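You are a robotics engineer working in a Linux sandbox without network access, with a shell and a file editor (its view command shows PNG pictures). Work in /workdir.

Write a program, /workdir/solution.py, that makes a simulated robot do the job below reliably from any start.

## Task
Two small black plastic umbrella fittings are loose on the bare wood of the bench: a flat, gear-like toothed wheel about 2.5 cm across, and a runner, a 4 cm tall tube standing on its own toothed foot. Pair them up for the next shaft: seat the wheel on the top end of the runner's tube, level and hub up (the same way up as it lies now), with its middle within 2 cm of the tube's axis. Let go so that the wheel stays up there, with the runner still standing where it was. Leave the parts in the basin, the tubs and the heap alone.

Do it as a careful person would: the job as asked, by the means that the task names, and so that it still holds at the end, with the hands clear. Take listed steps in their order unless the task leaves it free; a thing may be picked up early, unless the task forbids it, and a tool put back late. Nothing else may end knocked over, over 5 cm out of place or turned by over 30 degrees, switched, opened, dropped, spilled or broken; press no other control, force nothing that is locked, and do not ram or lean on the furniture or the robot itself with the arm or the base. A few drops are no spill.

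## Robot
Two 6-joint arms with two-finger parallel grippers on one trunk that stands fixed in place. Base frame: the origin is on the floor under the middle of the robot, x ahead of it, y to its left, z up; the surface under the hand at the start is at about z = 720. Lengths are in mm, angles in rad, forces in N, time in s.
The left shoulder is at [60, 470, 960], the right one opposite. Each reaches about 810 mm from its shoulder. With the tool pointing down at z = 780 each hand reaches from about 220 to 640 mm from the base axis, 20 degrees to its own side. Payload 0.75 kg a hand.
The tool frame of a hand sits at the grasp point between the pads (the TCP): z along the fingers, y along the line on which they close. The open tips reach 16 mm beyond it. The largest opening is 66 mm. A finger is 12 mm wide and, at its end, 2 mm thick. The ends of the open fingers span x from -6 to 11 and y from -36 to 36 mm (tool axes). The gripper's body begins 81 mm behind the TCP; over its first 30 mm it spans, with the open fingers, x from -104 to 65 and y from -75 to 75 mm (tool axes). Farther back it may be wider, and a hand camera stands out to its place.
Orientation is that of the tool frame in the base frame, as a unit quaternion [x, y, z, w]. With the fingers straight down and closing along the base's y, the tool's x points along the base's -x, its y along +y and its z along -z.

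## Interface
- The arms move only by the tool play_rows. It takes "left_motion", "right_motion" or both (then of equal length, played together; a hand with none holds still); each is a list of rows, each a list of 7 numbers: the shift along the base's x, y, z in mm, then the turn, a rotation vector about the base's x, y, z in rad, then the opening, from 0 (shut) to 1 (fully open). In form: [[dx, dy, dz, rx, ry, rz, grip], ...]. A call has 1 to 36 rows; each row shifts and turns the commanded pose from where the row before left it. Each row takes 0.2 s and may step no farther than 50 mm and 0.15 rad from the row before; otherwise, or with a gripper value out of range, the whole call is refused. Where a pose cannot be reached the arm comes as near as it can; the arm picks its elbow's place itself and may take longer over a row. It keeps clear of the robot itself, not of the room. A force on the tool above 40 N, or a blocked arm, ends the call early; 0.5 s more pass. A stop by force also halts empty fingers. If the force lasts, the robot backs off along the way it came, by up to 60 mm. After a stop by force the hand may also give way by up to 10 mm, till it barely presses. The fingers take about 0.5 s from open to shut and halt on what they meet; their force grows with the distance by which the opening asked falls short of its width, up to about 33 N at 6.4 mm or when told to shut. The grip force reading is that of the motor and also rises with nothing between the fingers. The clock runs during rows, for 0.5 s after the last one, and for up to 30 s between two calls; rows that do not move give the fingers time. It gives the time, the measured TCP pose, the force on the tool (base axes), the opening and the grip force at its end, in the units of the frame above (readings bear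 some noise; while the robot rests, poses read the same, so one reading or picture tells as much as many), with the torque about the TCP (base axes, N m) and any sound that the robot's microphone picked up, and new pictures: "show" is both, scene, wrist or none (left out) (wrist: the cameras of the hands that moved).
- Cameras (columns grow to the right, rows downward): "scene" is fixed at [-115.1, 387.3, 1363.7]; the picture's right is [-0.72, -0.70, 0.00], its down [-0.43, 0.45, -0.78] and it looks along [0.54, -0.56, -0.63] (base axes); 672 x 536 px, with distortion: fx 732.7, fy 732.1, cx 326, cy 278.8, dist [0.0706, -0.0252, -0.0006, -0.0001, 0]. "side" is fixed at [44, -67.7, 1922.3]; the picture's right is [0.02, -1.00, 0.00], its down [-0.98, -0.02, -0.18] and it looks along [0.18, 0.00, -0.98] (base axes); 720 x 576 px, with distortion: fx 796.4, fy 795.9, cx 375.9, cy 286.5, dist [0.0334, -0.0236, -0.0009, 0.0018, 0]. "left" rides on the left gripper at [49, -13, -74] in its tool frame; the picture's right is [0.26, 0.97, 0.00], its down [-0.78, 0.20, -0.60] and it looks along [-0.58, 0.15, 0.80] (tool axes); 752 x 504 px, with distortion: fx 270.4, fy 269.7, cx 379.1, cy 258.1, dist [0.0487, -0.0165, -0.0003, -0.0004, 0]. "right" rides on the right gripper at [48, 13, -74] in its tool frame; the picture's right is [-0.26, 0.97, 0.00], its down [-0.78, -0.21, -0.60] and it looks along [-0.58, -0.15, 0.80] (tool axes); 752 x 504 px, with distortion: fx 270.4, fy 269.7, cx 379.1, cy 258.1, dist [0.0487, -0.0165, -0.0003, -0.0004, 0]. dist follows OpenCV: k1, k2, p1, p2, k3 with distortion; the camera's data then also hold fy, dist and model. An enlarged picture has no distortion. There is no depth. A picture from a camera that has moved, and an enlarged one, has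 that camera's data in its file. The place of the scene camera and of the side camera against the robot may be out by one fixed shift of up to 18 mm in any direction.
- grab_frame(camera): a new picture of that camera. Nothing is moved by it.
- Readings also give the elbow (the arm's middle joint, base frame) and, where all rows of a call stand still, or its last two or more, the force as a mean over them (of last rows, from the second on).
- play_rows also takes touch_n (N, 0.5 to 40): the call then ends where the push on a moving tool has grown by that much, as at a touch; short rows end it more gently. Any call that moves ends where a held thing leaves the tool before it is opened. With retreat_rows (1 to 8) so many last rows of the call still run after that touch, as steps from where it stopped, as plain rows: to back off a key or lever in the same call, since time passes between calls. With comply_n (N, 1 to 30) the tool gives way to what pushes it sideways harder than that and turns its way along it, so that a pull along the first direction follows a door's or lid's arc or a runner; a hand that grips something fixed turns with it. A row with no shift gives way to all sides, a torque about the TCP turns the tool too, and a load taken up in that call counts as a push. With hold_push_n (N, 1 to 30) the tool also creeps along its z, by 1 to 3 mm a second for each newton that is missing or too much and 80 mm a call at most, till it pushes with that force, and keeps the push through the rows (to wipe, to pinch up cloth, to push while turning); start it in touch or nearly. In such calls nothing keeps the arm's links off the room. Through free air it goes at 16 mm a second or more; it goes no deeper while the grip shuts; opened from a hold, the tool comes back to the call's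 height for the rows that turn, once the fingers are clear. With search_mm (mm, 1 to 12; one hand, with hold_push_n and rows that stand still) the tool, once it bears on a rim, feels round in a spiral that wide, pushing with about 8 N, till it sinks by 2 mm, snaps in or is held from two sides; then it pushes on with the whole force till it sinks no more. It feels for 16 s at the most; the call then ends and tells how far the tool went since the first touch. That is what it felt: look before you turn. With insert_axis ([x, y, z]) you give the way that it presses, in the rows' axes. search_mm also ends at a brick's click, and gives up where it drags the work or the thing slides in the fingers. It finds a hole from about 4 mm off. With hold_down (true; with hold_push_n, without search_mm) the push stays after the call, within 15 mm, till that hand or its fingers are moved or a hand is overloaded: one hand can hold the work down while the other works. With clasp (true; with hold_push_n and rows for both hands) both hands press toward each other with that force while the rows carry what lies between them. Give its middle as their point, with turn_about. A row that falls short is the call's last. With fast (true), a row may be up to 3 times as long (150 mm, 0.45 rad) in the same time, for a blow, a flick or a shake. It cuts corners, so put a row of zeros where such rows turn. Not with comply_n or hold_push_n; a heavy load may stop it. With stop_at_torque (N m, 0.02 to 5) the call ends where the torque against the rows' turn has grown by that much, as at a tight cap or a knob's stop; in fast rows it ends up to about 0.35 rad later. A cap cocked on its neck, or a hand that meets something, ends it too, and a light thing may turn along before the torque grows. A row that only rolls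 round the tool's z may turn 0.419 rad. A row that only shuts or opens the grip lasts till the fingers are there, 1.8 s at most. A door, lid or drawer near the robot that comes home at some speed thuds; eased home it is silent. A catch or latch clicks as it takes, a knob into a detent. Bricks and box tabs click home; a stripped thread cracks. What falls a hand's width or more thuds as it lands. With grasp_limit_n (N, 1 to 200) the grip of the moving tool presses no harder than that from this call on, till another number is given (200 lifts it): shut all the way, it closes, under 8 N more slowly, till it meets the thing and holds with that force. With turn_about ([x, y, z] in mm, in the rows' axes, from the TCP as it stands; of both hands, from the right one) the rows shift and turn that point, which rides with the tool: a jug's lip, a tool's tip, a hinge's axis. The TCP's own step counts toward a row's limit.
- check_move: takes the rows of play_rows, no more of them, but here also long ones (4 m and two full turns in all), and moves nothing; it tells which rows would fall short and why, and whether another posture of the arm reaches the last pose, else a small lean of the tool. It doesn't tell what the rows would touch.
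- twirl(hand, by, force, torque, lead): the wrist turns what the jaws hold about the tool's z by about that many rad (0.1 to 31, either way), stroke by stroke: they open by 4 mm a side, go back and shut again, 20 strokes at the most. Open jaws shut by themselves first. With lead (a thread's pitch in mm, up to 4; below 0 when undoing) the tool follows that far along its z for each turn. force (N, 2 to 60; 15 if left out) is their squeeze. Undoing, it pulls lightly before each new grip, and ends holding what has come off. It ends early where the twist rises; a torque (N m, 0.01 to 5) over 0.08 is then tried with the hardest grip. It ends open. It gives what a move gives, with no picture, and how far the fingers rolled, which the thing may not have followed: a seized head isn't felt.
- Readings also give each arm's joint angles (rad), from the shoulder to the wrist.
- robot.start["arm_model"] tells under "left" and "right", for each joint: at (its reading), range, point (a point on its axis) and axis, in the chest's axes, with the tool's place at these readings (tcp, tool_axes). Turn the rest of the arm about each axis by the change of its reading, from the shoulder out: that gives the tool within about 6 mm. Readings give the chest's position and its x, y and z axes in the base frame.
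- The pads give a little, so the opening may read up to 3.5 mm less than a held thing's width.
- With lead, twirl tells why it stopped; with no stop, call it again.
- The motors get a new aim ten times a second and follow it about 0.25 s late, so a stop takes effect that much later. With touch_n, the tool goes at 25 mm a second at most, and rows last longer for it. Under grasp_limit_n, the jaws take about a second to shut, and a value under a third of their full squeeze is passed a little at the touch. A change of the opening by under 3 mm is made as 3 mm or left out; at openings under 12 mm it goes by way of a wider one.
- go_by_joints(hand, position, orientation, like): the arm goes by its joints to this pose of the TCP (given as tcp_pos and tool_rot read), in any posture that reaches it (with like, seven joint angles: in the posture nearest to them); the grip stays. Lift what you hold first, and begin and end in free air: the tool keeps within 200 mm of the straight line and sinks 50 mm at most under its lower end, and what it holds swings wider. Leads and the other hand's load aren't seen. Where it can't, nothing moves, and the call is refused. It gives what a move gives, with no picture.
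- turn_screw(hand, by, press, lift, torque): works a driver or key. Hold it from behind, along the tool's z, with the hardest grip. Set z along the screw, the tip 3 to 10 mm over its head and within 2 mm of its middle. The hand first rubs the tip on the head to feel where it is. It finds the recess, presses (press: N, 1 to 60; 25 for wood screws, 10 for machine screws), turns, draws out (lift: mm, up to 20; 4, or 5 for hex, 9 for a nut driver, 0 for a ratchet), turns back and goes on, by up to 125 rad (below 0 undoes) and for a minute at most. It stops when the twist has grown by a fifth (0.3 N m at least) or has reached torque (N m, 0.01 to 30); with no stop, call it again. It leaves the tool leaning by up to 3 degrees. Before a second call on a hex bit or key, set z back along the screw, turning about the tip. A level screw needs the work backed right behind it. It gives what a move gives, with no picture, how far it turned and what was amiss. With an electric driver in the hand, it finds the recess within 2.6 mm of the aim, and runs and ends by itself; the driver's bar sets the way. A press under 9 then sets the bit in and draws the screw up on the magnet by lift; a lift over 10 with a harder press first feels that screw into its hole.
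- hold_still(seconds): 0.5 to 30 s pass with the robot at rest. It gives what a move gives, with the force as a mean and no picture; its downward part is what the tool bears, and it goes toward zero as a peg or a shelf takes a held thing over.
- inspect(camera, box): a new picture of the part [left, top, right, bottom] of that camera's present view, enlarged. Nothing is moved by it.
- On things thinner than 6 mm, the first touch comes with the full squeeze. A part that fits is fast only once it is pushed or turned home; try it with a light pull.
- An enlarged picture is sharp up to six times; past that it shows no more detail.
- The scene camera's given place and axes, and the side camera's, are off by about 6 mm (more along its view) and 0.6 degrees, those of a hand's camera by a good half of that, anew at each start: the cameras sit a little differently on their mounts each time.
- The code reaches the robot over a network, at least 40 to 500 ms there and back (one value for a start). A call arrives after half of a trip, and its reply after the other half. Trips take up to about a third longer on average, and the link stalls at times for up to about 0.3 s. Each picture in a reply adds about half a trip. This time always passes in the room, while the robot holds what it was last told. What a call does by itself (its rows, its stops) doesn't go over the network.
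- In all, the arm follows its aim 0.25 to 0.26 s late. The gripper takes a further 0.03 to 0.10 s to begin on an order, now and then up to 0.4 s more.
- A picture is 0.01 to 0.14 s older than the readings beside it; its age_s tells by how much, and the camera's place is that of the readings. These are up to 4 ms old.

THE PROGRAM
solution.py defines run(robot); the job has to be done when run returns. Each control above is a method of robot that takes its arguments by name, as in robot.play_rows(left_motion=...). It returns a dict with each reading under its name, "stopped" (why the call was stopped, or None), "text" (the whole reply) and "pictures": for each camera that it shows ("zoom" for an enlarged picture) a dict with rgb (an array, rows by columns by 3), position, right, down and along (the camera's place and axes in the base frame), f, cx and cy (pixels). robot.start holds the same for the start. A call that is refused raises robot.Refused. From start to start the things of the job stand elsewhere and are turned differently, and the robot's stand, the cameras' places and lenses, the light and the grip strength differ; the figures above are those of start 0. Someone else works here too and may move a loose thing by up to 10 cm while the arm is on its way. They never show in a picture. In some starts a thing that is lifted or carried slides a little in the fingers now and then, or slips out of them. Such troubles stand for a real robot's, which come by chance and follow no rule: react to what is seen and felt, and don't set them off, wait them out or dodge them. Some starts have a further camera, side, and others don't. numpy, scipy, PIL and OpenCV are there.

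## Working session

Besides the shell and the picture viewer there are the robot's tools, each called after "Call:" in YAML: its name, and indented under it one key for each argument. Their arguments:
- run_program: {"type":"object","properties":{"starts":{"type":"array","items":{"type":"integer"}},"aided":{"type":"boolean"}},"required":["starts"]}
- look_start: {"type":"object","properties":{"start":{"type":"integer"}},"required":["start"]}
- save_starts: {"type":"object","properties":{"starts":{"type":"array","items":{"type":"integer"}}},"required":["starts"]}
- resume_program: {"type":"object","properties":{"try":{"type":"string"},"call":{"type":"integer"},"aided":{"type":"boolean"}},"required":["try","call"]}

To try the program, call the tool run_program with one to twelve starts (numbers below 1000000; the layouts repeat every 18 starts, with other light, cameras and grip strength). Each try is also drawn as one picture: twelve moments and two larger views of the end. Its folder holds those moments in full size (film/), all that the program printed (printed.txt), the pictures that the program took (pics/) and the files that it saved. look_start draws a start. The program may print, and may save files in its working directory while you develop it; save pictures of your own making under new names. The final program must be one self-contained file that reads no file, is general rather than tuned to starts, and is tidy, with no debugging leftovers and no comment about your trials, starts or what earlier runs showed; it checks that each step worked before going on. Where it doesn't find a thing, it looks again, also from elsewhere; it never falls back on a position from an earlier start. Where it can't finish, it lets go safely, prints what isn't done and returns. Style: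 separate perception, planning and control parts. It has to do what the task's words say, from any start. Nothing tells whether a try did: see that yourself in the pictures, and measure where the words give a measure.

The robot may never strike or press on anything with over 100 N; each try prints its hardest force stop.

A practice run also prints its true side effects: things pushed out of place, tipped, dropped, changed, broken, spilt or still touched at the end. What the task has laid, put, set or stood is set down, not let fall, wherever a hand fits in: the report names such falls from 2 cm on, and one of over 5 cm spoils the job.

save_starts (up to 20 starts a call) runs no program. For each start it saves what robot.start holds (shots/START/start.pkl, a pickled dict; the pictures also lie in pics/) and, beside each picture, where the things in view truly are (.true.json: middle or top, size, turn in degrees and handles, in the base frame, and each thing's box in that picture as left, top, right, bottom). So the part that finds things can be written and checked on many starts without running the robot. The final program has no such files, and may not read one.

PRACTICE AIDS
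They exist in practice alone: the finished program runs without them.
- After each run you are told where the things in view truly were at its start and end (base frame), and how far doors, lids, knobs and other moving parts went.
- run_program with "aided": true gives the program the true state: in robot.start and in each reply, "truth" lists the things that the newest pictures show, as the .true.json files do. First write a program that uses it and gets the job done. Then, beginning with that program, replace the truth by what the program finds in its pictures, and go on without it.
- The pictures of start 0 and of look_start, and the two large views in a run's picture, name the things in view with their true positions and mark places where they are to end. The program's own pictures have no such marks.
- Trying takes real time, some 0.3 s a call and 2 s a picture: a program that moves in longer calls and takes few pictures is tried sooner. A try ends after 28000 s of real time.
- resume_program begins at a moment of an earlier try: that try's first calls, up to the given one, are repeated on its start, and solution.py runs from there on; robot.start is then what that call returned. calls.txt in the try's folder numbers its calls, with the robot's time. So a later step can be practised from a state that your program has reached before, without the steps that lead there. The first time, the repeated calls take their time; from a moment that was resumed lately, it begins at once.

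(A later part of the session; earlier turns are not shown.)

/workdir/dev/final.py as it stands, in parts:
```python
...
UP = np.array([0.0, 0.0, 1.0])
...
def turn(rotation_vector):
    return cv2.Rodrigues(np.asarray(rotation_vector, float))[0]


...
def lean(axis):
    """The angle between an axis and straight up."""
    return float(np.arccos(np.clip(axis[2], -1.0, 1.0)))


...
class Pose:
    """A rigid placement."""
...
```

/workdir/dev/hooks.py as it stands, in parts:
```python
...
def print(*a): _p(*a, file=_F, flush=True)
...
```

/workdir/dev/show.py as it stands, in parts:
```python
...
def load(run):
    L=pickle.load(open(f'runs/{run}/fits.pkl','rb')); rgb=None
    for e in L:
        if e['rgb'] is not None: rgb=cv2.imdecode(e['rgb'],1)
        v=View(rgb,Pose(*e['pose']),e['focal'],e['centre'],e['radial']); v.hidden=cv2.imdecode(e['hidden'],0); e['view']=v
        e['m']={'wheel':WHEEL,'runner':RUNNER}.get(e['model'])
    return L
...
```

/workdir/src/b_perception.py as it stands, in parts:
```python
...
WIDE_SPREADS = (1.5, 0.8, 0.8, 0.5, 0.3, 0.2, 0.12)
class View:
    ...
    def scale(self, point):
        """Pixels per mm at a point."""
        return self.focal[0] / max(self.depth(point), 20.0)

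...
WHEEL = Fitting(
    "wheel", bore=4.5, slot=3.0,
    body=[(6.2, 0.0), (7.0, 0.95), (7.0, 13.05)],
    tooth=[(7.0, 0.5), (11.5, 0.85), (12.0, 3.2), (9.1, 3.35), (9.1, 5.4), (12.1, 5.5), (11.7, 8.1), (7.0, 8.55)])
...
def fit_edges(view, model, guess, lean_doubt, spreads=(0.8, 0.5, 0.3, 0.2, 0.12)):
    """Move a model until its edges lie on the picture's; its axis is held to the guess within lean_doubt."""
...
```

```bash
cd /workdir; cat src/d_control.py; cat dev/hooks.py dev/sc_drop.py dev/show.py dev/lg.sh
```

```text
# ---------------------------------------------------------------------------
# Control: the arms, and the steps of the job
# ---------------------------------------------------------------------------

FULL_OPENING = 66.0
GRIP_FORCE = 20.0
LEAST_HELD_WIDTH = 5.0
ATTEMPTS = 12
VIEWPOINTS = ((320.0, 230.0), (440.0, 150.0), (330.0, 40.0))


class Setback(Exception):
    """A step didn't work; the job goes on from what is seen."""


class Unfinished(Exception):
    """The job can't be finished."""


class Arm:
    """Brings an arm's readings to a wanted pose.

    Friction makes each joint stop short of its command by bias + play one way
    and bias - play the other. Both are learned, and added to the command.
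    """

    BIAS = np.array([0.0, -0.028, -0.009, 0.0, 0.0, 0.0])
    PLAY = np.array([0.003, 0.023, 0.006, 0.004, 0.0045, 0.004])
    SAG = 26.0
    WEIGHTS = np.array([1.0, 1.0, 1.0, 200.0, 200.0, 200.0])

    def __init__(self, robot, side):
        self.robot, self.side = robot, side
        self.linkage = Linkage(robot.start, side)
        self._read(robot.start)
        self.command, self.opening = self.reading, self.width
        self.command_known = False
        self.forget_friction()

    def forget_friction(self):
        """What is learned while something is in the way doesn't hold in free air."""
        self.bias, self.play, self.moves = self.BIAS, self.PLAY, 0

    def _read(self, reply):
        rotation = Rotation.from_quat(reply[f"{self.side}_tool_rot"]).as_matrix()
        self.reading = Pose(reply[f"{self.side}_tcp_pos"], rotation)
        self.width = reply[f"{self.side}_gripper_width"]
        self.joints = reply[f"{self.side}_joint angles"]
        self.jacobian = self.linkage.jacobian(self.joints)

    def _joint_step(self, goal):
        weighted = self.jacobian * self.WEIGHTS[:, None]
        return np.linalg.solve(weighted.T @ weighted + 25.0 * np.eye(6),
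                               weighted.T @ (self.WEIGHTS * self.reading.step_to(goal)))

    def _send(self, commands, **options):
        steps = []
        for command in commands:
            for pose in self.command.way_to(command, 30.0, 0.13):
                steps.append(self.command.step_to(pose).tolist())
                self.command = pose
        rows = [step + [min(self.opening / FULL_OPENING, 1.0)] for step in steps]
        for first in range(0, len(rows), 36):
            reply = self.robot.play_rows(**{f"{self.side}_motion": rows[first:first + 36]}, **options)
            self._read(reply)
            if reply["stopped"]:
                self.forget_friction()
                self.command, self.command_known = self.reading.stepped(self.jacobian @ self.bias), False
                raise Setback(f"the {self.side} arm was stopped: {reply['stopped']}")

    def _reset_command(self, pose):
        """Rows only add to the command, so it is given outright whenever it isn't known."""
        try:
            reply = self.robot.go_by_joints(hand=self.side, position=pose.position.tolist(), like=list(self.joints),
                                            orientation=Rotation.from_matrix(pose.rotation).as_quat().tolist())
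        except self.robot.Refused:
            return
        self._read(reply)
        self.command, self.command_known = pose, True

    def sweep(self, way):
        """Follow a long way through free air, never below it."""
        if not self.command_known:
            self._reset_command(way[0].shifted(UP * self.SAG))
        self._send([pose.shifted(UP * self.SAG) for pose in way] + [way[-1].shifted(UP * self.SAG)])

    def move(self, goal):
        """Go a short way, gently and to about a millimetre."""
        sense = np.clip(self._joint_step(goal) / 0.002, -1.0, 1.0)
        lead = self.jacobian @ (self.bias + sense * self.play)
        self._send([pose.stepped(lead) for pose in (self.reading, *self.reading.way_to(goal, 8.0, 0.04, 2), goal)])
        miss = np.clip(self._joint_step(goal), -0.03, 0.03) * np.abs(sense)
        self.moves += 1
        self.bias = self.bias + (0.35 + 0.4 / self.moves) * miss
        self.play = np.clip(self.play + 0.15 * sense * miss, 0.3 * self.PLAY, 2.0 * self.PLAY)

    def lower_until_held(self, depth):
        """Go down in small steps until something bears the hand; tells whether it came to that."""
        start = self.reading.position[2] - self.command.position[2]
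        for _ in range(int(depth / 4.0)):
            self._send([self.command.shifted(-UP * 2.0), self.command.shifted(-UP * 4.0)])
            if self.reading.position[2] - self.command.position[2] - start > 6.0:
                return True
        return False

    def set_opening(self, opening):
        self.opening = opening
        self._send([self.command], grasp_limit_n=GRIP_FORCE)


class Hand:
    """An arm that is steered by its camera."""

    def __init__(self, robot, side):
        self.side = side
        self.arm = Arm(robot, side)
        self.camera = HandCamera(robot, self.arm)
        self.linkage = self.arm.linkage

    @property
    def tool(self):
        return self.camera.tool

    @property
    def holds_wheel(self):
        return self.camera.grip is not None

    def _as_read(self, tool):
        return Pose(tool.position, self.camera.correction.T @ tool.rotation)

    def move(self, tool):
        self.arm.move(self._as_read(tool))

    def risen(self):
        """The present pose, or the one above it where the fingertips clear the runner."""
        tips = self.tool.apply(Fingers.middle)[2] - BENCH_Z
        return self.tool.shifted(UP * max(HOVER_HEIGHT - tips, 0.0))

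    def rise(self):
        if self.risen().position[2] > self.tool.position[2] + 5.0:
            self.move(self.risen())

    def travel(self, tool):
        self.rise()
        self.arm.sweep([self._as_read(pose) for pose in plan_way(self.linkage, self.risen(), tool)])

    def park(self):
        self.travel(Pose((380.0, 420.0 * SIDES[self.side], 940.0), tool_rotation(0.0, 0.0)))

    def release(self):
        self.camera.grip = None
        self.arm.set_opening(APPROACH_OPENING)

    def check_hold(self):
        """Make sure that the wheel is still between the fingers, and note how it sits there."""
        if self.arm.width < LEAST_HELD_WIDTH or not self.camera.sight_held():
            raise Setback("the wheel isn't in the fingers as it should be")

    def close_in(self, aim, pause_at=0.0):
        """Come down on the pose that aim() gives, asking it anew after each step.

        Touching may stop the hand just short of it, so each further landing may end a little higher.
        """
        landings = 0
        for _ in range(20):
            goal = aim()
            step = self.tool.step_to(goal)
            aside, height, twist = np.linalg.norm(step[:2]), -step[2], np.linalg.norm(step[3:])
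            if aside > 2.4 or twist > 0.04:
                stop = max(0.42 * height, min(2.0 * aside + 60.0 * twist, 18.0))
            elif height > 10.0:
                stop = 0.3 * height
            elif height > 1.3 * max(landings, 1):
                stop, landings = 0.3, landings + 1
            else:
                return
            if height > pause_at + 12.0:
                stop = max(stop, pause_at)
            too_low = height < min(stop - 3.0, 10.0)
            self.move(self.tool.shifted(UP * (stop - height)) if too_low else backed_off(goal, stop))
        self.arm.forget_friction()
        raise Setback("the hand didn't settle where it was wanted")


class Job:
    """Finds the fittings, takes the wheel and seats it on the runner."""

    def __init__(self, robot):
        self.setbacks = (Setback, robot.Refused)
        self.hands = {side: Hand(robot, side) for side in SIDES}
        self.linkages = [hand.linkage for hand in self.hands.values()]
        self.cameras = [Camera(robot, name) for name in ("scene", "side") if name in robot.start["pictures"]]
        self.bench = Bench()
        self.hand = None

    @property
    def holding(self):
        return self.hand is not None and self.hand.holds_wheel

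    def do(self):
        for _ in range(ATTEMPTS):
            try:
                self.get_ready()
                if not self.holding:
                    self.take_wheel()
                if self.deliver_wheel():
                    return
            except self.setbacks as setback:
                print(f"Trying again: {setback}.")
        raise Unfinished("no attempt worked")

    def withdraw(self):
        """Put down what is held and take the hands away."""
        try:
            if self.holding:
                self.lay_wheel_down()
            self.employ(None)
        except (Unfinished, *self.setbacks) as setback:
            print(f"The hand couldn't withdraw: {setback}.")

    def employ(self, hand):
        """Only one hand is over the bench at a time."""
        if self.hand not in (None, hand):
            self.hand.park()
        self.hand = hand

    def get_ready(self):
        """Clear the view of the bench or, in the middle of the work, find out what the hand still holds."""
        if self.hand is None:
            for hand in self.hands.values():
                hand.park()
            return
        if self.holding:
            self.hand.arm.set_opening(0.0)
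            if self.hand.arm.width < LEAST_HELD_WIDTH:
                self.hand.release()
            elif not self.hand.camera.sight_held():
                self.lay_wheel_down()
        self.hand.rise()

    def lookouts(self):
        """The cameras to search with, moving the arms out of the way or to new viewpoints in between."""
        if self.hand is not None:
            yield self.hand.camera
        yield from self.cameras
        if self.hand is not None and not self.holding:
            self.employ(None)
            yield from self.cameras
        for hand in [self.hand] if self.holding else self.hands.values():
            self.employ(hand)
            for x, y in VIEWPOINTS:
                place = np.array([x, y * SIDES[hand.side], BENCH_Z + 150.0])
                hand.travel(Pose(place, tool_rotation(hand.linkage.bearing(place), 0.0)))
                yield hand.camera
                yield from self.cameras

    def locate(self, fitting):
        spot = Camera.spot_wheel if fitting is WHEEL else Camera.spot_runner
        if not any(spot(camera, self.bench) for camera in self.lookouts()):
            raise Unfinished(f"the {fitting.name} wasn't found")

    def take_wheel(self):
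        bench = self.bench
        if bench.runner is None:
            self.locate(RUNNER)
        self.locate(WHEEL)
        stance = plan_grasp(self.linkages, bench)
        if stance is None:
            raise Unfinished("neither hand can reach the wheel")
        hand = self.hands[stance.side]
        self.employ(hand)
        hand.travel(backed_off(stance.tool, HOVER_HEIGHT))
        if not hand.camera.calibrated:
            hand.camera.calibrate()
        hand.release()
        wheel = bench.wheel

        def aim():
            nonlocal wheel
            wheel = hand.camera.sight(WHEEL, wheel)
            if wheel is None:
                raise Setback("the wheel isn't where it was")
            goal = grasp(wheel, stance.tool.rotation)
            if hand.tool.position[2] - goal.position[2] > RUNNER.height:
                self.check_way_down(goal, wheel.position, stance.cost)
            return goal

        hand.close_in(aim, pause_at=RUNNER.height + 10.0)
        hand.camera.grip = hand.tool.inverse() @ wheel
        hand.arm.set_opening(0.0)
        try:
            hand.check_hold()
        except Setback:
            hand.release()
            raise

    def check_way_down(self, goal, wheel, planned_cost):
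        """Make sure that a runner close by isn't more in the hand's way than the plan allowed for."""
        if np.linalg.norm(self.bench.runner - wheel) < 170.0 and self.hand.camera.spot_runner(self.bench):
            if stance_cost(self.hand.linkage, goal, HOVER_HEIGHT, self.bench.runner) > planned_cost + 5.0:
                raise Setback("the runner is in the way")

    def deliver_wheel(self):
        """Seat the held wheel, or pass it on by way of the bench; tells whether it is seated."""
        hand = self.hand
        stance = plan_seating(hand.linkage, hand.camera.grip, self.bench.runner, hand.risen())
        if stance is None:
            self.lay_wheel_down()
            return False
        hand.travel(backed_off(stance.tool, SEAT_HOVER_HEIGHT))
        runner = Pose(self.bench.runner)

        def aim():
            nonlocal runner
            hand.check_hold()
            runner = hand.camera.sight(RUNNER, runner)
            if runner is None:
                self.locate(RUNNER)
                raise Setback("the runner isn't where it was")
            wheel = hand.tool @ hand.camera.grip
            seat = Pose(runner.apply(UP * RUNNER.height), righting(wheel.axis) @ wheel.rotation)
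            return seat @ hand.camera.grip.inverse()

        hand.close_in(aim)
        hand.release()
        hand.move(hand.tool.shifted(UP * SEAT_HOVER_HEIGHT))
        seated = hand.camera.sees_wheel_seated(runner)
        self.employ(None)
        if not (any(camera.sees_wheel_seated(runner) for camera in self.cameras) or seated):
            raise Setback("the wheel didn't stay on the runner")
        return True

    def lay_wheel_down(self):
        hand = self.hand
        places = np.vstack([BenchMap(camera.frame(), BENCH_Z).bare_places(42.0) for camera in self.cameras])
        places = places[::max(len(places) // 120, 1)]
        stance = plan_laying(hand.linkage, hand.camera.grip, self.linkages, self.bench.runner, places, hand.risen())
        if stance is None:
            raise Unfinished("there is no free place for the wheel")
        hand.travel(backed_off(stance.tool, HOVER_HEIGHT))
        for height in (30.0, 12.0):
            hand.move(backed_off(stance.tool, height))
        if not hand.arm.lower_until_held(40.0):
            raise Setback("the bench wasn't felt under the wheel")
        hand.release()
        hand.rise()


def run(robot):
    job = Job(robot)
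    try:
        job.do()
        print("The wheel is seated on the runner.")
    except Unfinished as reason:
        job.withdraw()
        print(f"Not done: the wheel isn't seated on the runner, as {reason}.")


# ---- dev hooks ----
import pickle as _pk, time as _tm
np.set_printoptions(precision=1, suppress=True, linewidth=200)
_p = print; _F = open('log.txt', 'w')
def print(*a): _p(*a, file=_F, flush=True)
_LOG = []; _S = dict(t=0.0, n=0, truth=None)
def _wrap(name):
    f = globals()[name]
    def g(view, model, guess, *a):
        t0 = _tm.process_time(); r = f(view, model, guess, *a)
        _LOG.append(dict(kind=name, rgb=cv2.imencode('.png', view.rgb)[1] if not _LOG or _S.get('v') is not view else None, pose=(view.pose.position, view.pose.rotation), focal=view.focal, centre=view.centre, radial=view.radial,
                         hidden=cv2.imencode('.png', view.hidden)[1], model=getattr(model, 'name', 'fingers'), guess=(guess.position, guess.rotation), args=a, fit=(r.pose.position, r.pose.rotation), q=r.quality, call=_S['n']))
        _S['v'] = view
        print(f'  [{len(_LOG)-1}] {name[:5]} {getattr(model,"name","")} q {r.quality:.2f} at {r.pose.position} d {r.pose.position-guess.position} lean {np.degrees(lean(r.pose.axis)):.1f} px/mm {view.scale(r.pose.position):.1f} {_tm.process_time()-t0:.1f}s')
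        return r
    globals()[name] = g
_ffw = find_fallen_wheel
def _ff(view, model, guess, reach): return _ffw(view, guess.position, reach)
_wrap('_ff')
def find_fallen_wheel(view, place, reach): return _ff(view, WHEEL, Pose(place), reach)
_wrap('find_fitting'); _wrap('track_fitting')
_fe = fit_edges; _wrap('fit_edges'); _fe_logged = fit_edges
import sys as _sys
def fit_edges(*a):
    return (_fe_logged if _sys._getframe(1).f_code.co_name in ('sight', 'confirmed', 'is_seated') else _fe)(*a)
_MOVES = []
_mv = Arm.move
def _move(self, goal):
    st = self.reading.step_to(goal); j = self._joint_step(goal)
    r0 = self.reading; c0 = self.command; J0 = self.jacobian; _mv(self, goal); _MOVES.append(dict(side=self.side, need=j, lag=self._joint_step(self.command), miss=self._joint_step(goal), q=self.joints, J=self.jacobian, J0=J0, step=st, cart=goal.step_to(self.reading), lagc=self.reading.step_to(self.command), t=_S['t'])); e = goal.step_to(self.reading)
    print(f' move {st[:3]} {np.degrees(st[3:])} -> miss {e[:3]} {np.degrees(e[3:])} | j {np.round(j*1e3).astype(int)} jm {self._joint_step(goal)*1e3} b {np.round(self.bias*1e3).astype(int)} p {np.round(self.play*1e3).astype(int)}')
Arm.move = _move
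_sw = Arm.sweep
def _sweep(self, way):
    _sw(self, way); e = way[-1].step_to(self.reading)
    print(f' sweep {self.side} to {way[-1].position} n {len(way)} miss {e[:3]} {np.degrees(e[3:])}')
Arm.sweep = _sweep
_cal = HandCamera.calibrate
def _calib(self):
    m = self.mount; _cal(self); e = m.step_to(self.mount); print(' calib', self.calibrated, e[:3], np.degrees(e[3:]))
HandCamera.calibrate = _calib
_sh = HandCamera.sight_held
def _held(self):
    r = _sh(self); print('  grip', self.grip.position, 'axis', np.round(self.grip.axis*57.3,1), 'w', self.arm.width); return r
HandCamera.sight_held = _held
_is = is_seated
def is_seated(*a):
    n = len(_LOG); r = _is(*a)
    if len(_LOG) < n + 2: print(' seated?', r, 'no outline'); return r
    w, ru = Pose(*_LOG[-2]['fit']), Pose(*_LOG[-1]['fit']); o = ru.inverse() @ w
    print(' seated?', r, o.position - UP*RUNNER.height, '%.1f deg q %.2f %.2f' % (np.degrees(lean(o.axis)), _LOG[-2]['q'], _LOG[-1]['q'])); return r
_pg = plan_grasp
def plan_grasp(l, b):
    s = _pg(l, b)
    if s: print('plan', s.side, 'tilt %.0f cost %.1f' % (180-np.degrees(lean(s.tool.axis)), s.cost), 'swivel %.0f' % np.degrees([x for x in l if x.side == s.side][0].swivel(s.tool)), b.wheel.position, 'lean %.0f' % np.degrees(lean(b.wheel.axis)), 'lt %.0f' % np.degrees(level_tilt(s.tool.inverse() @ b.wheel)), b.runner, 'clutter', len(b.clutter))
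    return s
_pl = plan_laying
def plan_laying(l, g, *a):
    s = _pl(l, g, *a)
    if s: print('lay', s.side, 'tilt %.0f cost %.1f' % (180-np.degrees(lean(s.tool.axis)), s.cost), 'swivel %.0f' % np.degrees(l.swivel(s.tool)), (s.tool @ g).position, 'lean %.0f' % np.degrees(lean((s.tool @ g).axis)))
    return s
class _Spy:
    def __init__(self, robot): self._r = robot; self.start = robot.start; self.Refused = robot.Refused
    def __getattr__(self, name):
        def call(**k):
            r = getattr(self._r, name)(**k); _S['n'] += 1; _S['t'] = r.get('time_s', _S['t'])
            if r.get('stopped'): print('STOPPED', _S['n'], r['stopped'])
            if 'grasp_limit_n' in k: print(' grip call', _S['n'], 't', _S['t'], [(r[h+'_gripper_width'], r[h+'_grasp_force']) for h in SIDES])
            for t in r.get('truth') or []:
                if 'notch' in t['name'] or 'runner' in t['name']:
                    v = (t['centre'], t.get('tilt'))
                    if _S.get(t['name']) != v: _S[t['name']] = v; print('   TRUTH', t['name'][:14], v)
            return r
        return call
_run = run
def run(robot):
    try: _run(_Spy(robot))
    finally:
        print('calls', _S['n'], 'time', _S['t']); _pk.dump(_LOG, open('fits.pkl', 'wb')); _F.close(); _pk.dump(_MOVES, open('moves.pkl', 'wb'))
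        _p('\n'.join(l for l in open('log.txt').read().split('\n') if l[:1] not in (' ', '') or 'seated?' in l)[-600:])


# ---- scenario: let the wheel fall once, somewhere on the way to the runner ----
_do0 = Job.do
def _do(self):
    rng = np.random.default_rng(int(abs(self.hands['left'].arm.reading.position[0]) * 10) + 1)
    self.get_ready()
    for _ in range(3):
        try: self.take_wheel(); break
        except Setback as s: print('setback', s); self.get_ready()
    hand = self.hand; hand.rise()
    here = hand.tool; share = rng.uniform(0.0, 0.9)
    to = here.shifted((self.bench.runner - here.position) * (1, 1, 0) * share + UP * rng.uniform(0, 15))
    tip = rng.uniform(-1.1, -0.3)
    to = to.turned(turn(-to.rotation[:, 1] * tip), Fingers.middle)
    if hand.linkage.strain(to) < 30 and platform_clearance(to) > 15: hand.travel(to)
    print('DROP at', hand.tool.position, 'lean %.0f' % np.degrees(lean((hand.tool @ hand.camera.grip).axis)))
    hand.arm.set_opening(40.0)
    _do0(self)
Job.do = _do
import pickle,sys
exec(''.join(open(f'src/{n}.py').read() for n in ('a_head','b_perception')))
np.set_printoptions(precision=1,suppress=True,linewidth=200)
def load(run):
    L=pickle.load(open(f'runs/{run}/fits.pkl','rb')); rgb=None
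    for e in L:
        if e['rgb'] is not None: rgb=cv2.imdecode(e['rgb'],1)
        v=View(rgb,Pose(*e['pose']),e['focal'],e['centre'],e['radial']); v.hidden=cv2.imdecode(e['hidden'],0); e['view']=v
        e['m']={'wheel':WHEEL,'runner':RUNNER}.get(e['model'])
    return L
def draw(v,m,pose,guess=None,label=''):
    im=(255*(v.rgb[:,:,::-1]/255.)**0.7).astype(np.uint8).copy()
    cs,_=cv2.findContours(v.hidden,cv2.RETR_LIST,cv2.CHAIN_APPROX_NONE); cv2.drawContours(im,cs,-1,(255,128,0),1)
    for p in v.project(pose.apply(placed_edges(v,m,pose)[0])): cv2.circle(im,tuple(np.round(p*16).astype(int).tolist()),14,(0,255,0),-1,cv2.LINE_AA,4)
    if guess is not None: cv2.drawMarker(im,tuple(v.project(guess.position).astype(int).tolist()),(0,0,255))
    cv2.putText(im,label,(5,25),0,0.8,(0,255,255),2)
    return cv2.resize(im,(640,int(640*im.shape[0]/im.shape[1])),interpolation=cv2.INTER_AREA)
def sheet(ims,name='dev/a.png',n=3):
    h=max(i.shape[0] for i in ims); ims=[np.pad(i,((0,h-i.shape[0]),(0,0),(0,0))) for i in ims]
    while len(ims)>n and len(ims)%n: ims.append(ims[0]*0)
    cv2.imwrite(name,np.vstack([np.hstack(ims[k:k+n]) for k in range(0,len(ims),n)]))
if __name__=='__main__':
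    ims=[]
    for a in sys.argv[1:]:
        if 'start' in a: L=load(a); continue
        e=L[int(a)]; ims.append(draw(e['view'],e['m'],Pose(*e['fit']),Pose(*e['guess']),f"{a} {e['model']} {e['q']:.2f}"))
    sheet(ims)
#!/bin/sh
# usage: lg.sh run [from] [to]
grep -v "^  grip " runs/$1/log.txt | sed 's/ | j .*//' | cut -c1-170 | sed -n "${2:-1},${3:-200}p"
```

```bash
cd /workdir; ls runs | tr '\n' ' '; echo; dev/lg.sh 018_start1 30 190
```

```text
002_start3 003_start6 004_start15 004_start6 005_start10 006_start12 007_start13 007_start4 007_start8 008_start8 009_start8 010_start0 010_start10 010_start2 010_start9 011_start2 011_start3 011_start9 012_start19 012_start22 012_start23 012_start25 012_start29 012_start30 012_start31 012_start33 013_start36 013_start37 013_start38 013_start39 013_start40 013_start41 013_start42 013_start43 013_start44 013_start45 013_start46 013_start47 014_start3 015_start22 015_start31 015_start36 015_start39 015_start40 015_start44 016_start31 016_start39 016_start40 016_start44 017_start3 018_start1 018_start12 018_start5 018_start7 
  [14] track wheel q 0.57 at [307.1 211.9 719.9] d [ 0.5 -0.3  0.2] lean 0.1 px/mm 10.6 0.1s
   TRUTH fallen notch ([311.0, 211.0, 797.0], 0)
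 move [ 0.   0.  67.4] [-0.  0.  0.] -> miss [ 2.1 -0.3  1.9] [ 0.1 -0.1 -0.2]
   TRUTH fallen notch ([352.0, 96.0, 830.0], 21)
 sweep left to [353.5  91.5 819.7] n 9 miss [-1.6  2.3 21.1] [ 0.6  0.6 -0.1]
DROP at [351.9  93.8 840.8] lean 22
 grip call 28 t 41.0 [(40.2, 0.1), (65.9, 0.1)]
   TRUTH fallen notch ([345.0, 81.0, 728.0], 161)
 grip call 29 t 43.1 [(0.0, 16.6), (65.9, 0.0)]
 grip call 30 t 44.2 [(36.0, 0.1), (65.9, 0.0)]
  [15] find_ runner q 0.15 at [155.8  93.6 664.6] d [-41.7  -7.  -55.4] lean 1.3 px/mm 3.8 0.3s
  [16] find_ wheel q 0.11 at [186.7  95.5 705.3] d [-10.8  -5.  -14.7] lean 1.9 px/mm 4.5 0.2s
  [17] _ff wheel q 0.00 at [197.5 100.5 720. ] d [0. 0. 0.] lean 0.0 px/mm 4.8 1.9s
  [18] find_ runner q 0.52 at [369.2  73.2 719.5] d [20.  -5.7 -0.5] lean 1.5 px/mm 4.9 0.3s
  [19] find_ wheel q 0.32 at [348.7  78.8 720.7] d [-0.4 -0.1  0.7] lean 0.9 px/mm 4.9 0.2s
  [20] _ff wheel q 0.58 at [347.6  80.2 731.7] d [-1.5  1.3 11.7] lean 159.8 px/mm 5.2 2.1s
  [21] fit_e runner q 0.48 at [348.   81.4 735.1] d [0.4 1.2 3.4] lean 160.5 px/mm 5.3 0.1s
plan left tilt 15 cost 6.4 swivel 30 [344.9  81.  731.8] lean 161 lt 146 [366.1  74.1 719. ] clutter 0
 sweep left to [362.1  73.2 807.5] n 22 miss [-2.1  0.1 19.5] [ 0.4  0.4 -0.6]
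 grip call 35 t 56.7 [(36.0, 0.0), (65.9, 0.1)]
  [22] fit_e wheel q 0.57 at [346.1  83.  733.2] d [1.3 2.  1.4] lean 161.6 px/mm 9.3 0.1s
  [23] find_ runner q 0.48 at [367.1  75.9 720. ] d [ 1.1  0.4 -0. ] lean 0.5 px/mm 5.8 0.2s
  [24] fit_e wheel q 0.28 at [369.1  76.3 709.4] d [  2.    0.5 -10.6] lean 2.0 px/mm 5.5 0.1s
 move [ -0.8   3.7 -35.1] [ 0.1 -0.5  0.6] -> miss [-0.5  1.  -4.9] [0.4 0.6 0.1]
  [25] fit_e wheel q 0.56 at [345.8  82.3 733.5] d [-0.3 -0.7  0.3] lean 161.5 px/mm 10.6 0.1s
  [26] find_ runner q 0.49 at [367.   74.8 720.2] d [ 1.1 -0.1  0.2] lean 0.1 px/mm 5.4 0.3s
  [27] fit_e wheel q 0.30 at [369.   74.9 712.8] d [ 2.   0.1 -7.4] lean 1.1 px/mm 5.2 0.1s
 move [ -6.4   1.3 -27.7] [-0.3 -0.5 -0.1] -> miss [-1.1  1.3 -2.6] [ 0.2  0.5 -0.1]
  [28] fit_e wheel q 0.54 at [345.7  82.5 733.6] d [-0.1  0.2  0.2] lean 161.2 px/mm 10.9 0.1s
 move [  0.9  -1.1 -12.1] [-0.2 -0.5  0.1] -> miss [-0.3  0.6 -1. ] [0.1 0.3 0. ]
  [29] fit_e wheel q 0.52 at [345.6  82.6 733.3] d [-0.1  0.  -0.3] lean 161.5 px/mm 10.9 0.1s
 move [ 0.2 -0.6 -4.1] [-0.1 -0.3 -0. ] -> miss [-0.1  0.2  0.4] [-0.1  0.1  0. ]
  [30] fit_e wheel q 0.52 at [345.5  82.5 733.6] d [-0.1 -0.1  0.3] lean 161.3 px/mm 11.0 0.1s
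 grip call 49 t 70.4 [(23.0, 19.3), (65.9, 0.0)]
  [31] track wheel q 0.53 at [345.4  82.5 733.6] d [-0.3  0.5  0.6] lean 161.6 px/mm 11.1 0.1s
lay left tilt 33 cost 60.1 swivel 14 [348.  216.  733.1] lean 180
   TRUTH fallen notch ([345.0, 81.0, 788.0], 162)
 move [ 0.   0.  65.5] [-0.  0.  0.] -> miss [ 0.  -0.2 -5.6] [ 0.4  0.5 -0.3]
   TRUTH fallen notch ([362.0, 204.0, 805.0], 178)
 sweep left to [377.3 199.7 806. ] n 8 miss [-5.6  0.9  7.8] [ 1.5  1.7 -0.1]
   TRUTH fallen notch ([347.0, 212.0, 762.0], 179)
 move [-13.5   9.7 -47.8] [-1.5 -1.7  0.1] -> miss [-1.4 -0.4  4.7] [-0.3 -0.3 -0.1]
   TRUTH fallen notch ([347.0, 213.0, 740.0], 179)
 move [ -1.    1.8 -22.7] [0.3 0.3 0.1] -> miss [ 0.8 -1.5  1.2] [-0.5 -0.4  0. ]
   TRUTH fallen notch ([347.0, 213.0, 736.0], 179)
   TRUTH fallen notch ([348.0, 213.0, 733.0], 179)
   TRUTH fallen notch ([348.0, 214.0, 729.0], 179)
   TRUTH fallen notch ([348.0, 213.0, 727.0], 179)
 grip call 62 t 88.7 [(35.4, 0.1), (65.9, 0.0)]
   TRUTH fallen notch ([348.0, 213.0, 726.0], 180)
 move [ 0.   0.  66.1] [ 0. -0. -0.] -> miss [ 2.  -1.4  0.1] [-0.2 -0.2  0. ]
  [32] find_ runner q 0.34 at [350.4 215.5 725.1] d [-0.9 -0.   5.1] lean 1.8 px/mm 5.6 0.3s
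  [33] find_ wheel q 0.53 at [350.  216.8 716.5] d [-1.3  1.2 -3.5] lean 4.0 px/mm 5.4 0.2s
  [34] fit_e runner q 0.39 at [350.3 215.8 725.5] d [ 0.3 -1.   8.9] lean 3.3 px/mm 5.6 0.1s
plan left tilt 18 cost 0.9 swivel 75 [352.9 211.6 716.1] lean 0 lt 18 [367.1  74.7 720.2] clutter 0
 sweep left to [340.9 203.7 803.8] n 16 miss [-1.   0.6 17.8] [ 0.6  0.7 -0. ]
 grip call 67 t 98.4 [(36.2, 0.0), (65.9, 0.1)]
  [35] fit_e wheel q 0.12 at [352.  209.4 721. ] d [-0.8 -2.2  4.8] lean 0.3 px/mm 10.0 0.1s
  [36] find_ wheel q 0.38 at [356.  206.1 722.9] d [ 3.2 -5.5  6.7] lean 5.1 px/mm 10.0 0.2s
  [37] fit_e runner q 0.27 at [352.7 203.4 729.9] d [-3.3 -2.7  7. ] lean 5.0 px/mm 10.5 0.1s
  [38] find_ runner q 0.15 at [351.3 211.7 727. ] d [-2.7 -2.6  7. ] lean 1.6 px/mm 5.2 0.3s
 move [  6.9   5.5 -28.1] [-5.5 -1.5  0.1] -> miss [-1.6  1.6  0.4] [-0.1  0.2  0.1]
  [39] fit_e wheel q 0.38 at [352.2 213.8 723.5] d [-2.2 -0.9  0.4] lean 0.6 px/mm 10.1 0.1s
  [40] find_ wheel q 0.38 at [352.2 213.8 723.5] d [-2.2 -0.9  0.4] lean 0.6 px/mm 10.1 0.2s
  [41] fit_e runner q 0.25 at [349.5 211.3 728.9] d [-2.7 -2.6  5.4] lean 0.6 px/mm 10.6 0.1s
  [42] find_ runner q 0.25 at [350.4 211.6 728.8] d [-1.8 -2.   8.8] lean 1.6 px/mm 5.2 0.3s
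 move [  6.9   2.9 -30.6] [-0.4  0.1 -0.1] -> miss [-0.5  2.1 -1.7] [ 0.2 -0.   0.2]
  [43] fit_e wheel q 0.35 at [351.5 213.9 723.7] d [-1.  -0.5  0.2] lean 0.3 px/mm 10.3 0.1s
  [44] find_ wheel q 0.35 at [351.5 213.9 723.7] d [-1.  -0.5  0.2] lean 0.3 px/mm 10.3 0.2s
  [45] fit_e runner q 0.26 at [349.1 211.5 727.6] d [-2.4 -2.4  3.8] lean 0.4 px/mm 10.8 0.1s
 move [ -0.7  -2.7 -11.8] [-0.1 -0.3 -0.2] -> miss [ 0.8 -0.9  1. ] [-0.2 -0.2 -0.1]
  [46] fit_e wheel q 0.34 at [351.  213.6 724.2] d [-0.3 -0.3  0.4] lean 0.3 px/mm 10.4 0.1s
  [47] find_ wheel q 0.34 at [351.  213.6 724.2] d [-0.3 -0.3  0.4] lean 0.3 px/mm 10.4 0.2s
  [48] fit_e runner q 0.27 at [348.6 211.2 727.5] d [-2.4 -2.4  3.3] lean 0.3 px/mm 10.9 0.1s
 move [-1.   0.8 -8.8] [-0.1  0.3  0.1] -> miss [-1.3  0.5 -0.1] [ 0.1  0.1 -0.1]
  [49] fit_e wheel q 0.34 at [351.  213.4 724.5] d [-0.1 -0.3  0.4] lean 0.1 px/mm 10.5 0.1s
  [50] find_ wheel q 0.18 at [353.8 216.3 719.4] d [ 2.8  2.6 -4.8] lean 0.4 px/mm 9.9 0.2s
  [51] fit_e runner q 0.28 at [348.6 211.1 727.3] d [-2.4 -2.3  2.7] lean 0.3 px/mm 11.0 0.1s
 grip call 81 t 112.7 [(23.2, 19.3), (65.9, 0.1)]
   TRUTH fallen notch ([348.0, 214.0, 727.0], 180)
   TRUTH fallen notch ([347.0, 215.0, 727.0], 180)
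  [52] track wheel q 0.33 at [350.3 214.5 724.8] d [-0.8  1.3  0.7] lean 0.3 px/mm 10.5 0.9s
   TRUTH fallen notch ([348.0, 212.0, 795.0], 179)
 move [ 0.   0.  64.6] [ 0. -0. -0.] -> miss [ 1.  -1.6  3.1] [-0.6 -0.3  0.2]
   TRUTH fallen notch ([364.0, 79.0, 808.0], 180)
 sweep left to [366.   74.9 804.8] n 13 miss [-1.2  3.8 20.6] [1.  0.6 0.2]
  [53] track wheel q 0.36 at [365.5  78.9 805.6] d [-0.3  0.1 -3. ] lean 1.5 px/mm 10.3 0.9s
   TRUTH fallen notch ([364.0, 78.0, 808.0], 180)
  [54] fit_e runner q 0.56 at [366.8  75.3 720.2] d [-0.4  0.6  0. ] lean 0.9 px/mm 7.3 0.1s
   TRUTH fallen notch ([362.0, 76.0, 781.0], 179)
 move [  0.5  -4.7 -24.6] [-0.3 -1.3 -0. ] -> miss [-2.1  1.5 -1.9] [0.3 0.1 0.1]
  [55] track wheel q 0.34 at [364.2  75.4 779. ] d [ 0. -0. -0.] lean 0.4 px/mm 10.5 0.9s
  [56] fit_e runner q 0.52 at [366.3  72.5 721.2] d [ 0.  -1.3  0.9] lean 0.3 px/mm 7.0 0.1s
   TRUTH fallen notch ([364.0, 74.0, 773.0], 179)
 move [ 2.1 -2.4 -8. ] [-0.6 -0.1 -0. ] -> miss [-0.3 -0.2 -0.5] [ 0.3  0.3 -0.1]
   TRUTH fallen notch ([364.0, 73.0, 773.0], 179)
  [57] track wheel q 0.34 at [366.   72.7 770.5] d [ 0.1 -0.  -0.1] lean 0.3 px/mm 10.5 1.0s
   TRUTH fallen notch ([365.0, 73.0, 773.0], 179)
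  [58] fit_e runner q 0.45 at [364.7  73.5 721.1] d [-1.7  0.7 -0. ] lean 2.9 px/mm 7.1 0.1s
   TRUTH fallen notch ([364.0, 73.0, 772.0], 178)
 move [2.  0.1 0.2] [0.4 2.6 0. ] -> miss [-1.2  0.1 -0.7] [-0.1 -0.  -0.3]
  [59] track wheel q 0.34 at [366.9  72.8 770. ] d [ 0. -0. -0.] lean 0.1 px/mm 10.5 0.9s
   TRUTH fallen notch ([365.0, 73.0, 772.0], 178)
  [60] fit_e runner q 0.49 at [369.1  73.  720.6] d [ 1.   0.3 -0.6] lean 2.8 px/mm 6.9 0.1s
   TRUTH fallen notch ([367.0, 72.0, 775.0], 178)
 move [-1.2  0.7 -0.9] [-0.3 -2.7 -0. ] -> miss [ 3.4 -2.   3.8] [-0.4 -0.3 -0. ]
  [61] track wheel q 0.34 at [369.2  71.4 772.9] d [ 0. -0. -0.] lean 0.6 px/mm 10.5 0.9s
  [62] fit_e runner q 0.53 at [366.   72.4 720.2] d [ 0.3 -1.1 -0.2] lean 0.3 px/mm 7.0 0.1s
   TRUTH fallen notch ([364.0, 75.0, 770.0], 179)
 move [-3.   1.1 -2.8] [0.2 0.5 0. ] -> miss [-0.6  1.2 -2.2] [ 0.2  0.4 -0.1]
  [63] track wheel q 0.34 at [365.3  73.9 767.9] d [-0.  0.  0.] lean 0.5 px/mm 10.5 0.9s
  [64] fit_e runner q 0.51 at [366.   73.1 720.9] d [-0.2  0.4  0.7] lean 0.2 px/mm 7.0 0.1s
   TRUTH fallen notch ([366.0, 71.0, 771.0], 178)
   TRUTH upright runner ([365.0, 72.0, 742.0], 4)
 move [ 0.2 -0.8 -3.8] [-0.1 -0.7 -0. ] -> miss [ 1.2 -2.3  4.4] [-0.4 -0.5 -0.1]
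   TRUTH fallen notch ([366.0, 71.0, 771.0], 179)
  [65] track wheel q 0.34 at [367.1  70.6 768.5] d [-0.  0. -0.] lean 0.2 px/mm 10.5 0.9s
   TRUTH fallen notch ([365.0, 72.0, 770.0], 179)
   TRUTH upright runner ([365.0, 72.0, 742.0], 3)
  [66] fit_e runner q 0.51 at [366.3  71.7 721.4] d [ 0.5 -1.3  0.4] lean 2.6 px/mm 6.9 0.1s
   TRUTH fallen notch ([365.0, 71.0, 770.0], 178)
   TRUTH upright runner ([365.0, 72.0, 742.0], 2)
 move [ 0.7 -1.7  2.3] [2.5 1.3 0. ] -> miss [-0.1  0.5 -2.7] [0.  0.  0.1]
  [67] track wheel q 0.34 at [367.6  69.5 768.1] d [-0.  0.  0.] lean 0.9 px/mm 10.5 0.9s
   TRUTH upright runner ([365.0, 71.0, 742.0], 2)
  [68] fit_e runner q 0.52 at [368.3  68.8 721.1] d [ 0.6 -0.2 -0.3] lean 0.7 px/mm 6.9 0.1s
   TRUTH fallen notch ([368.0, 69.0, 770.0], 175)
   TRUTH upright runner ([366.0, 70.0, 742.0], 5)
 move [-0.3 -0.4 -3.9] [-0.6 -1.4 -0.1] -> miss [ 2.4 -1.8  3.5] [-0.2 -0.3 -0.4]
  [69] track wheel q 0.34 at [369.5  67.4 768.2] d [-0.5  0.3  0.5] lean 4.3 px/mm 10.6 1.0s
  [70] fit_e runner q 0.50 at [367.3  68.3 721.3] d [-0.2 -0.7  0.2] lean 3.5 px/mm 6.9 0.1s
   TRUTH fallen notch ([370.0, 67.0, 770.0], 172)
   TRUTH upright runner ([367.0, 69.0, 742.0], 8)
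 move [-0.  -0.5 -3.9] [-0.4 -0.7 -0. ] -> miss [ 2.3 -1.7  3.4] [-0.7 -0.5  0.1]
  [71] track wheel q 0.33 at [372.9  64.4 768.2] d [-0.3  0.2  0.3] lean 4.1 px/mm 10.7 1.0s
   TRUTH fallen notch ([370.0, 66.0, 770.0], 172)
  [72] fit_e runner q 0.50 at [370.8  65.4 721.3] d [-0.  -0.9 -0. ] lean 3.3 px/mm 6.8 0.1s
   TRUTH fallen notch ([372.0, 65.0, 770.0], 169)
   TRUTH upright runner ([368.0, 68.0, 742.0], 11)
 move [-0.1 -0.4 -3.9] [-0.2 -0.8 -0.1] -> miss [ 0.8 -1.5  3.7] [-0.4 -0.6  0.1]
  [73] track wheel q 0.33 at [374.9  61.9 768.4] d [-0.1  0.1  0.1] lean 2.6 px/mm 10.8 0.8s
   TRUTH fallen notch ([371.0, 65.0, 770.0], 169)
  [74] fit_e runner q 0.49 at [373.3  62.3 721.4] d [-0.6 -1.  -0. ] lean 2.0 px/mm 6.7 0.1s
 grip call 117 t 155.3 [(36.2, 0.1), (65.9, 0.2)]
   TRUTH fallen notch ([367.0, 69.0, 770.0], 177)
   TRUTH upright runner ([365.0, 70.0, 742.0], 3)
   TRUTH fallen notch ([364.0, 71.0, 770.0], 180)
   TRUTH upright runner ([364.0, 70.0, 742.0], 0)
 move [ 0.  0. 25.] [ 0. -0.  0.] -> miss [-0.1 -1.2 -1. ] [0.  0.4 0.4]
  [75] track wheel q 0.42 at [373.   64.1 765.9] d [-0.1  0.3  0.7] lean 10.1 px/mm 6.4 0.9s
  [76] fit_e runner q 0.26 at [381.5  57.7 712.1] d [  8.4  -6.2 -10.3] lean 4.1 px/mm 5.0 0.1s
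 seated? False [-7.   2.8 11.5] 6.6 deg q 0.42 0.26
 sweep left to [380. 420. 940.] n 18 miss [-4.2 -1.9 12. ] [0.5 2.3 0. ]
  [77] track wheel q 0.45 at [356.8  65.7 777.9] d [-24.8  -8.5 -29.2] lean 0.7 px/mm 4.5 1.0s
  [78] fit_e runner q 0.48 at [359.2  65.8 734. ] d [-22.4  -8.4 -30.3] lean 0.4 px/mm 4.3 0.1s
 seated? True [-2.2  0.8  1.1] 0.4 deg q 0.45 0.48
The wheel is seated on the runner.
calls 121 time 163.4
```

```bash
cd /workdir; nproc; cat > dev/t_flip.py <<'EOF'
import sys; sys.path.insert(0,'dev')
exec(open('dev/show.py').read().split("if __name__")[0])
def flipped(pose): return pose @ Pose(UP*8.9, turn((np.pi,0,0)))
for run in sys.argv[1:]:
    L=load(run); seen=set(); out=[]
    for i,e in enumerate(L):
        if e['model']!='wheel' or e['q']<0.3 or id(e['view'].rgb) in seen: continue
        if e['kind']=='fit_edges' and e['q']<0.33: continue
        v=e['view']; seen.add(id(v.rgb))
        a=fit_edges(v,WHEEL,Pose(*e['fit']),0.06)
        b=fit_edges(v,WHEEL,flipped(a.pose),0.06)
        b2=fit_edges(v,WHEEL,flipped(a.pose),0.06,WIDE_SPREADS)
        out.append(f"[{i}]{e['kind'][:2]} {v.scale(a.pose.position):.0f}px L{np.degrees(lean(a.pose.axis)):.0f} {a.quality:.2f}/{b.quality:.2f}/{b2.quality:.2f}")
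    print(run); print('  '+'\n  '.join(' | '.join(out[k:k+4]) for k in range(0,len(out),4)))
EOF
python3 dev/t_flip.py 018_start1 018_start5 016_start39 016_start31
```

```text
2
018_start1
  [1]fi 6px L1 0.37/0.33/0.33 | [3]fi 5px L1 0.57/0.40/0.40 | [6]fi 10px L2 0.65/0.41/0.41 | [9]fi 5px L0 0.35/0.33/0.33
  [10]fi 10px L0 0.63/0.39/0.23 | [11]fi 10px L0 0.59/0.37/0.20 | [12]fi 11px L0 0.57/0.33/0.17 | [13]fi 11px L0 0.56/0.33/0.20
  [14]tr 11px L0 0.57/0.30/0.25 | [19]fi 5px L3 0.32/0.46/0.43 | [22]fi 9px L162 0.57/0.40/0.40 | [25]fi 11px L161 0.56/0.33/0.33
  [28]fi 11px L161 0.54/0.37/0.37 | [29]fi 11px L161 0.52/0.33/0.33 | [30]fi 11px L161 0.52/0.37/0.37 | [31]tr 11px L162 0.53/0.37/0.37
  [33]fi 5px L5 0.54/0.54/0.54 | [36]fi 10px L6 0.39/0.53/0.53 | [39]fi 10px L1 0.38/0.53/0.53 | [43]fi 10px L0 0.35/0.51/0.51
  [46]fi 10px L0 0.34/0.49/0.49 | [49]fi 11px L0 0.34/0.50/0.50 | [52]tr 10px L0 0.33/0.52/0.52 | [53]tr 10px L2 0.36/0.52/0.52
  [55]tr 10px L0 0.34/0.53/0.53 | [57]tr 10px L0 0.34/0.53/0.53 | [59]tr 10px L0 0.34/0.53/0.53 | [61]tr 10px L1 0.34/0.53/0.53
  [63]tr 10px L1 0.34/0.52/0.52 | [65]tr 10px L0 0.34/0.52/0.52 | [67]tr 10px L1 0.34/0.52/0.52 | [69]tr 11px L5 0.35/0.54/0.54
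  [71]tr 11px L4 0.33/0.53/0.53 | [73]tr 11px L3 0.33/0.52/0.52 | [75]tr 6px L11 0.42/0.55/0.55 | [77]tr 4px L1 0.45/0.57/0.57
018_start5
  [1]fi 6px L1 0.41/0.35/0.35 | [3]fi 6px L0 0.59/0.42/0.42 | [6]fi 10px L1 0.59/0.39/0.39 | [8]fi 10px L0 0.57/0.36/0.36
  [9]fi 10px L0 0.56/0.35/0.20 | [10]fi 11px L0 0.54/0.33/0.22 | [11]fi 11px L0 0.55/0.34/0.20 | [12]tr 11px L0 0.56/0.31/0.27
  [14]fi 4px L0 0.57/0.42/0.42 | [16]fi 10px L0 0.58/0.37/0.37 | [17]fi 10px L0 0.56/0.37/0.37 | [18]fi 10px L0 0.56/0.35/0.21
  [19]fi 11px L0 0.54/0.33/0.22 | [20]fi 11px L0 0.54/0.34/0.22 | [21]fi 11px L0 0.56/0.33/0.20 | [22]tr 11px L0 0.55/0.31/0.25
  [23]tr 11px L2 0.58/0.30/0.24 | [25]tr 11px L0 0.57/0.30/0.24 | [27]tr 11px L0 0.55/0.29/0.24 | [29]tr 11px L0 0.54/0.27/0.24
  [31]tr 7px L0 0.59/0.39/0.39 | [33]tr 5px L1 0.58/0.45/0.45
016_start39
  [1]fi 4px L1 0.42/0.38/0.38 | [3]fi 4px L1 0.56/0.43/0.43 | [6]fi 10px L1 0.62/0.41/0.41 | [10]fi 3px L2 0.48/0.52/0.52
  [12]fi 8px L1 0.56/0.34/0.24 | [13]fi 11px L0 0.56/0.34/0.21 | [14]fi 11px L0 0.53/0.32/0.32 | [15]fi 11px L0 0.53/0.33/0.33
  [16]tr 11px L0 0.54/0.32/0.27 | [17]tr 11px L2 0.53/0.29/0.29 | [20]fi 7px L2 0.35/0.33/0.33 | [21]tr 11px L3 0.51/0.28/0.28
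  [23]tr 11px L3 0.51/0.29/0.29 | [25]tr 11px L0 0.52/0.29/0.29 | [27]tr 11px L0 0.50/0.28/0.28 | [29]tr 11px L0 0.51/0.29/0.29
  [31]tr 11px L0 0.52/0.30/0.30 | [33]tr 6px L2 0.55/0.35/0.26 | [35]tr 4px L1 0.58/0.45/0.45
016_start31
  [1]fi 5px L1 0.35/0.31/0.31 | [3]fi 6px L1 0.60/0.40/0.40 | [6]fi 9px L2 0.54/0.34/0.21 | [8]fi 11px L0 0.53/0.32/0.21
  [9]fi 11px L0 0.53/0.32/0.21 | [10]fi 11px L0 0.52/0.31/0.20 | [11]fi 11px L0 0.48/0.31/0.31 | [12]tr 11px L0 0.51/0.29/0.29
  [13]tr 11px L1 0.54/0.28/0.28 | [17]fi 3px L1 0.35/0.33/0.33 | [18]tr 11px L0 0.52/0.28/0.28 | [20]tr 11px L0 0.52/0.27/0.27
  [22]tr 11px L0 0.51/0.27/0.27 | [24]tr 6px L0 0.54/0.34/0.25 | [26]tr 5px L1 0.57/0.39/0.39
```

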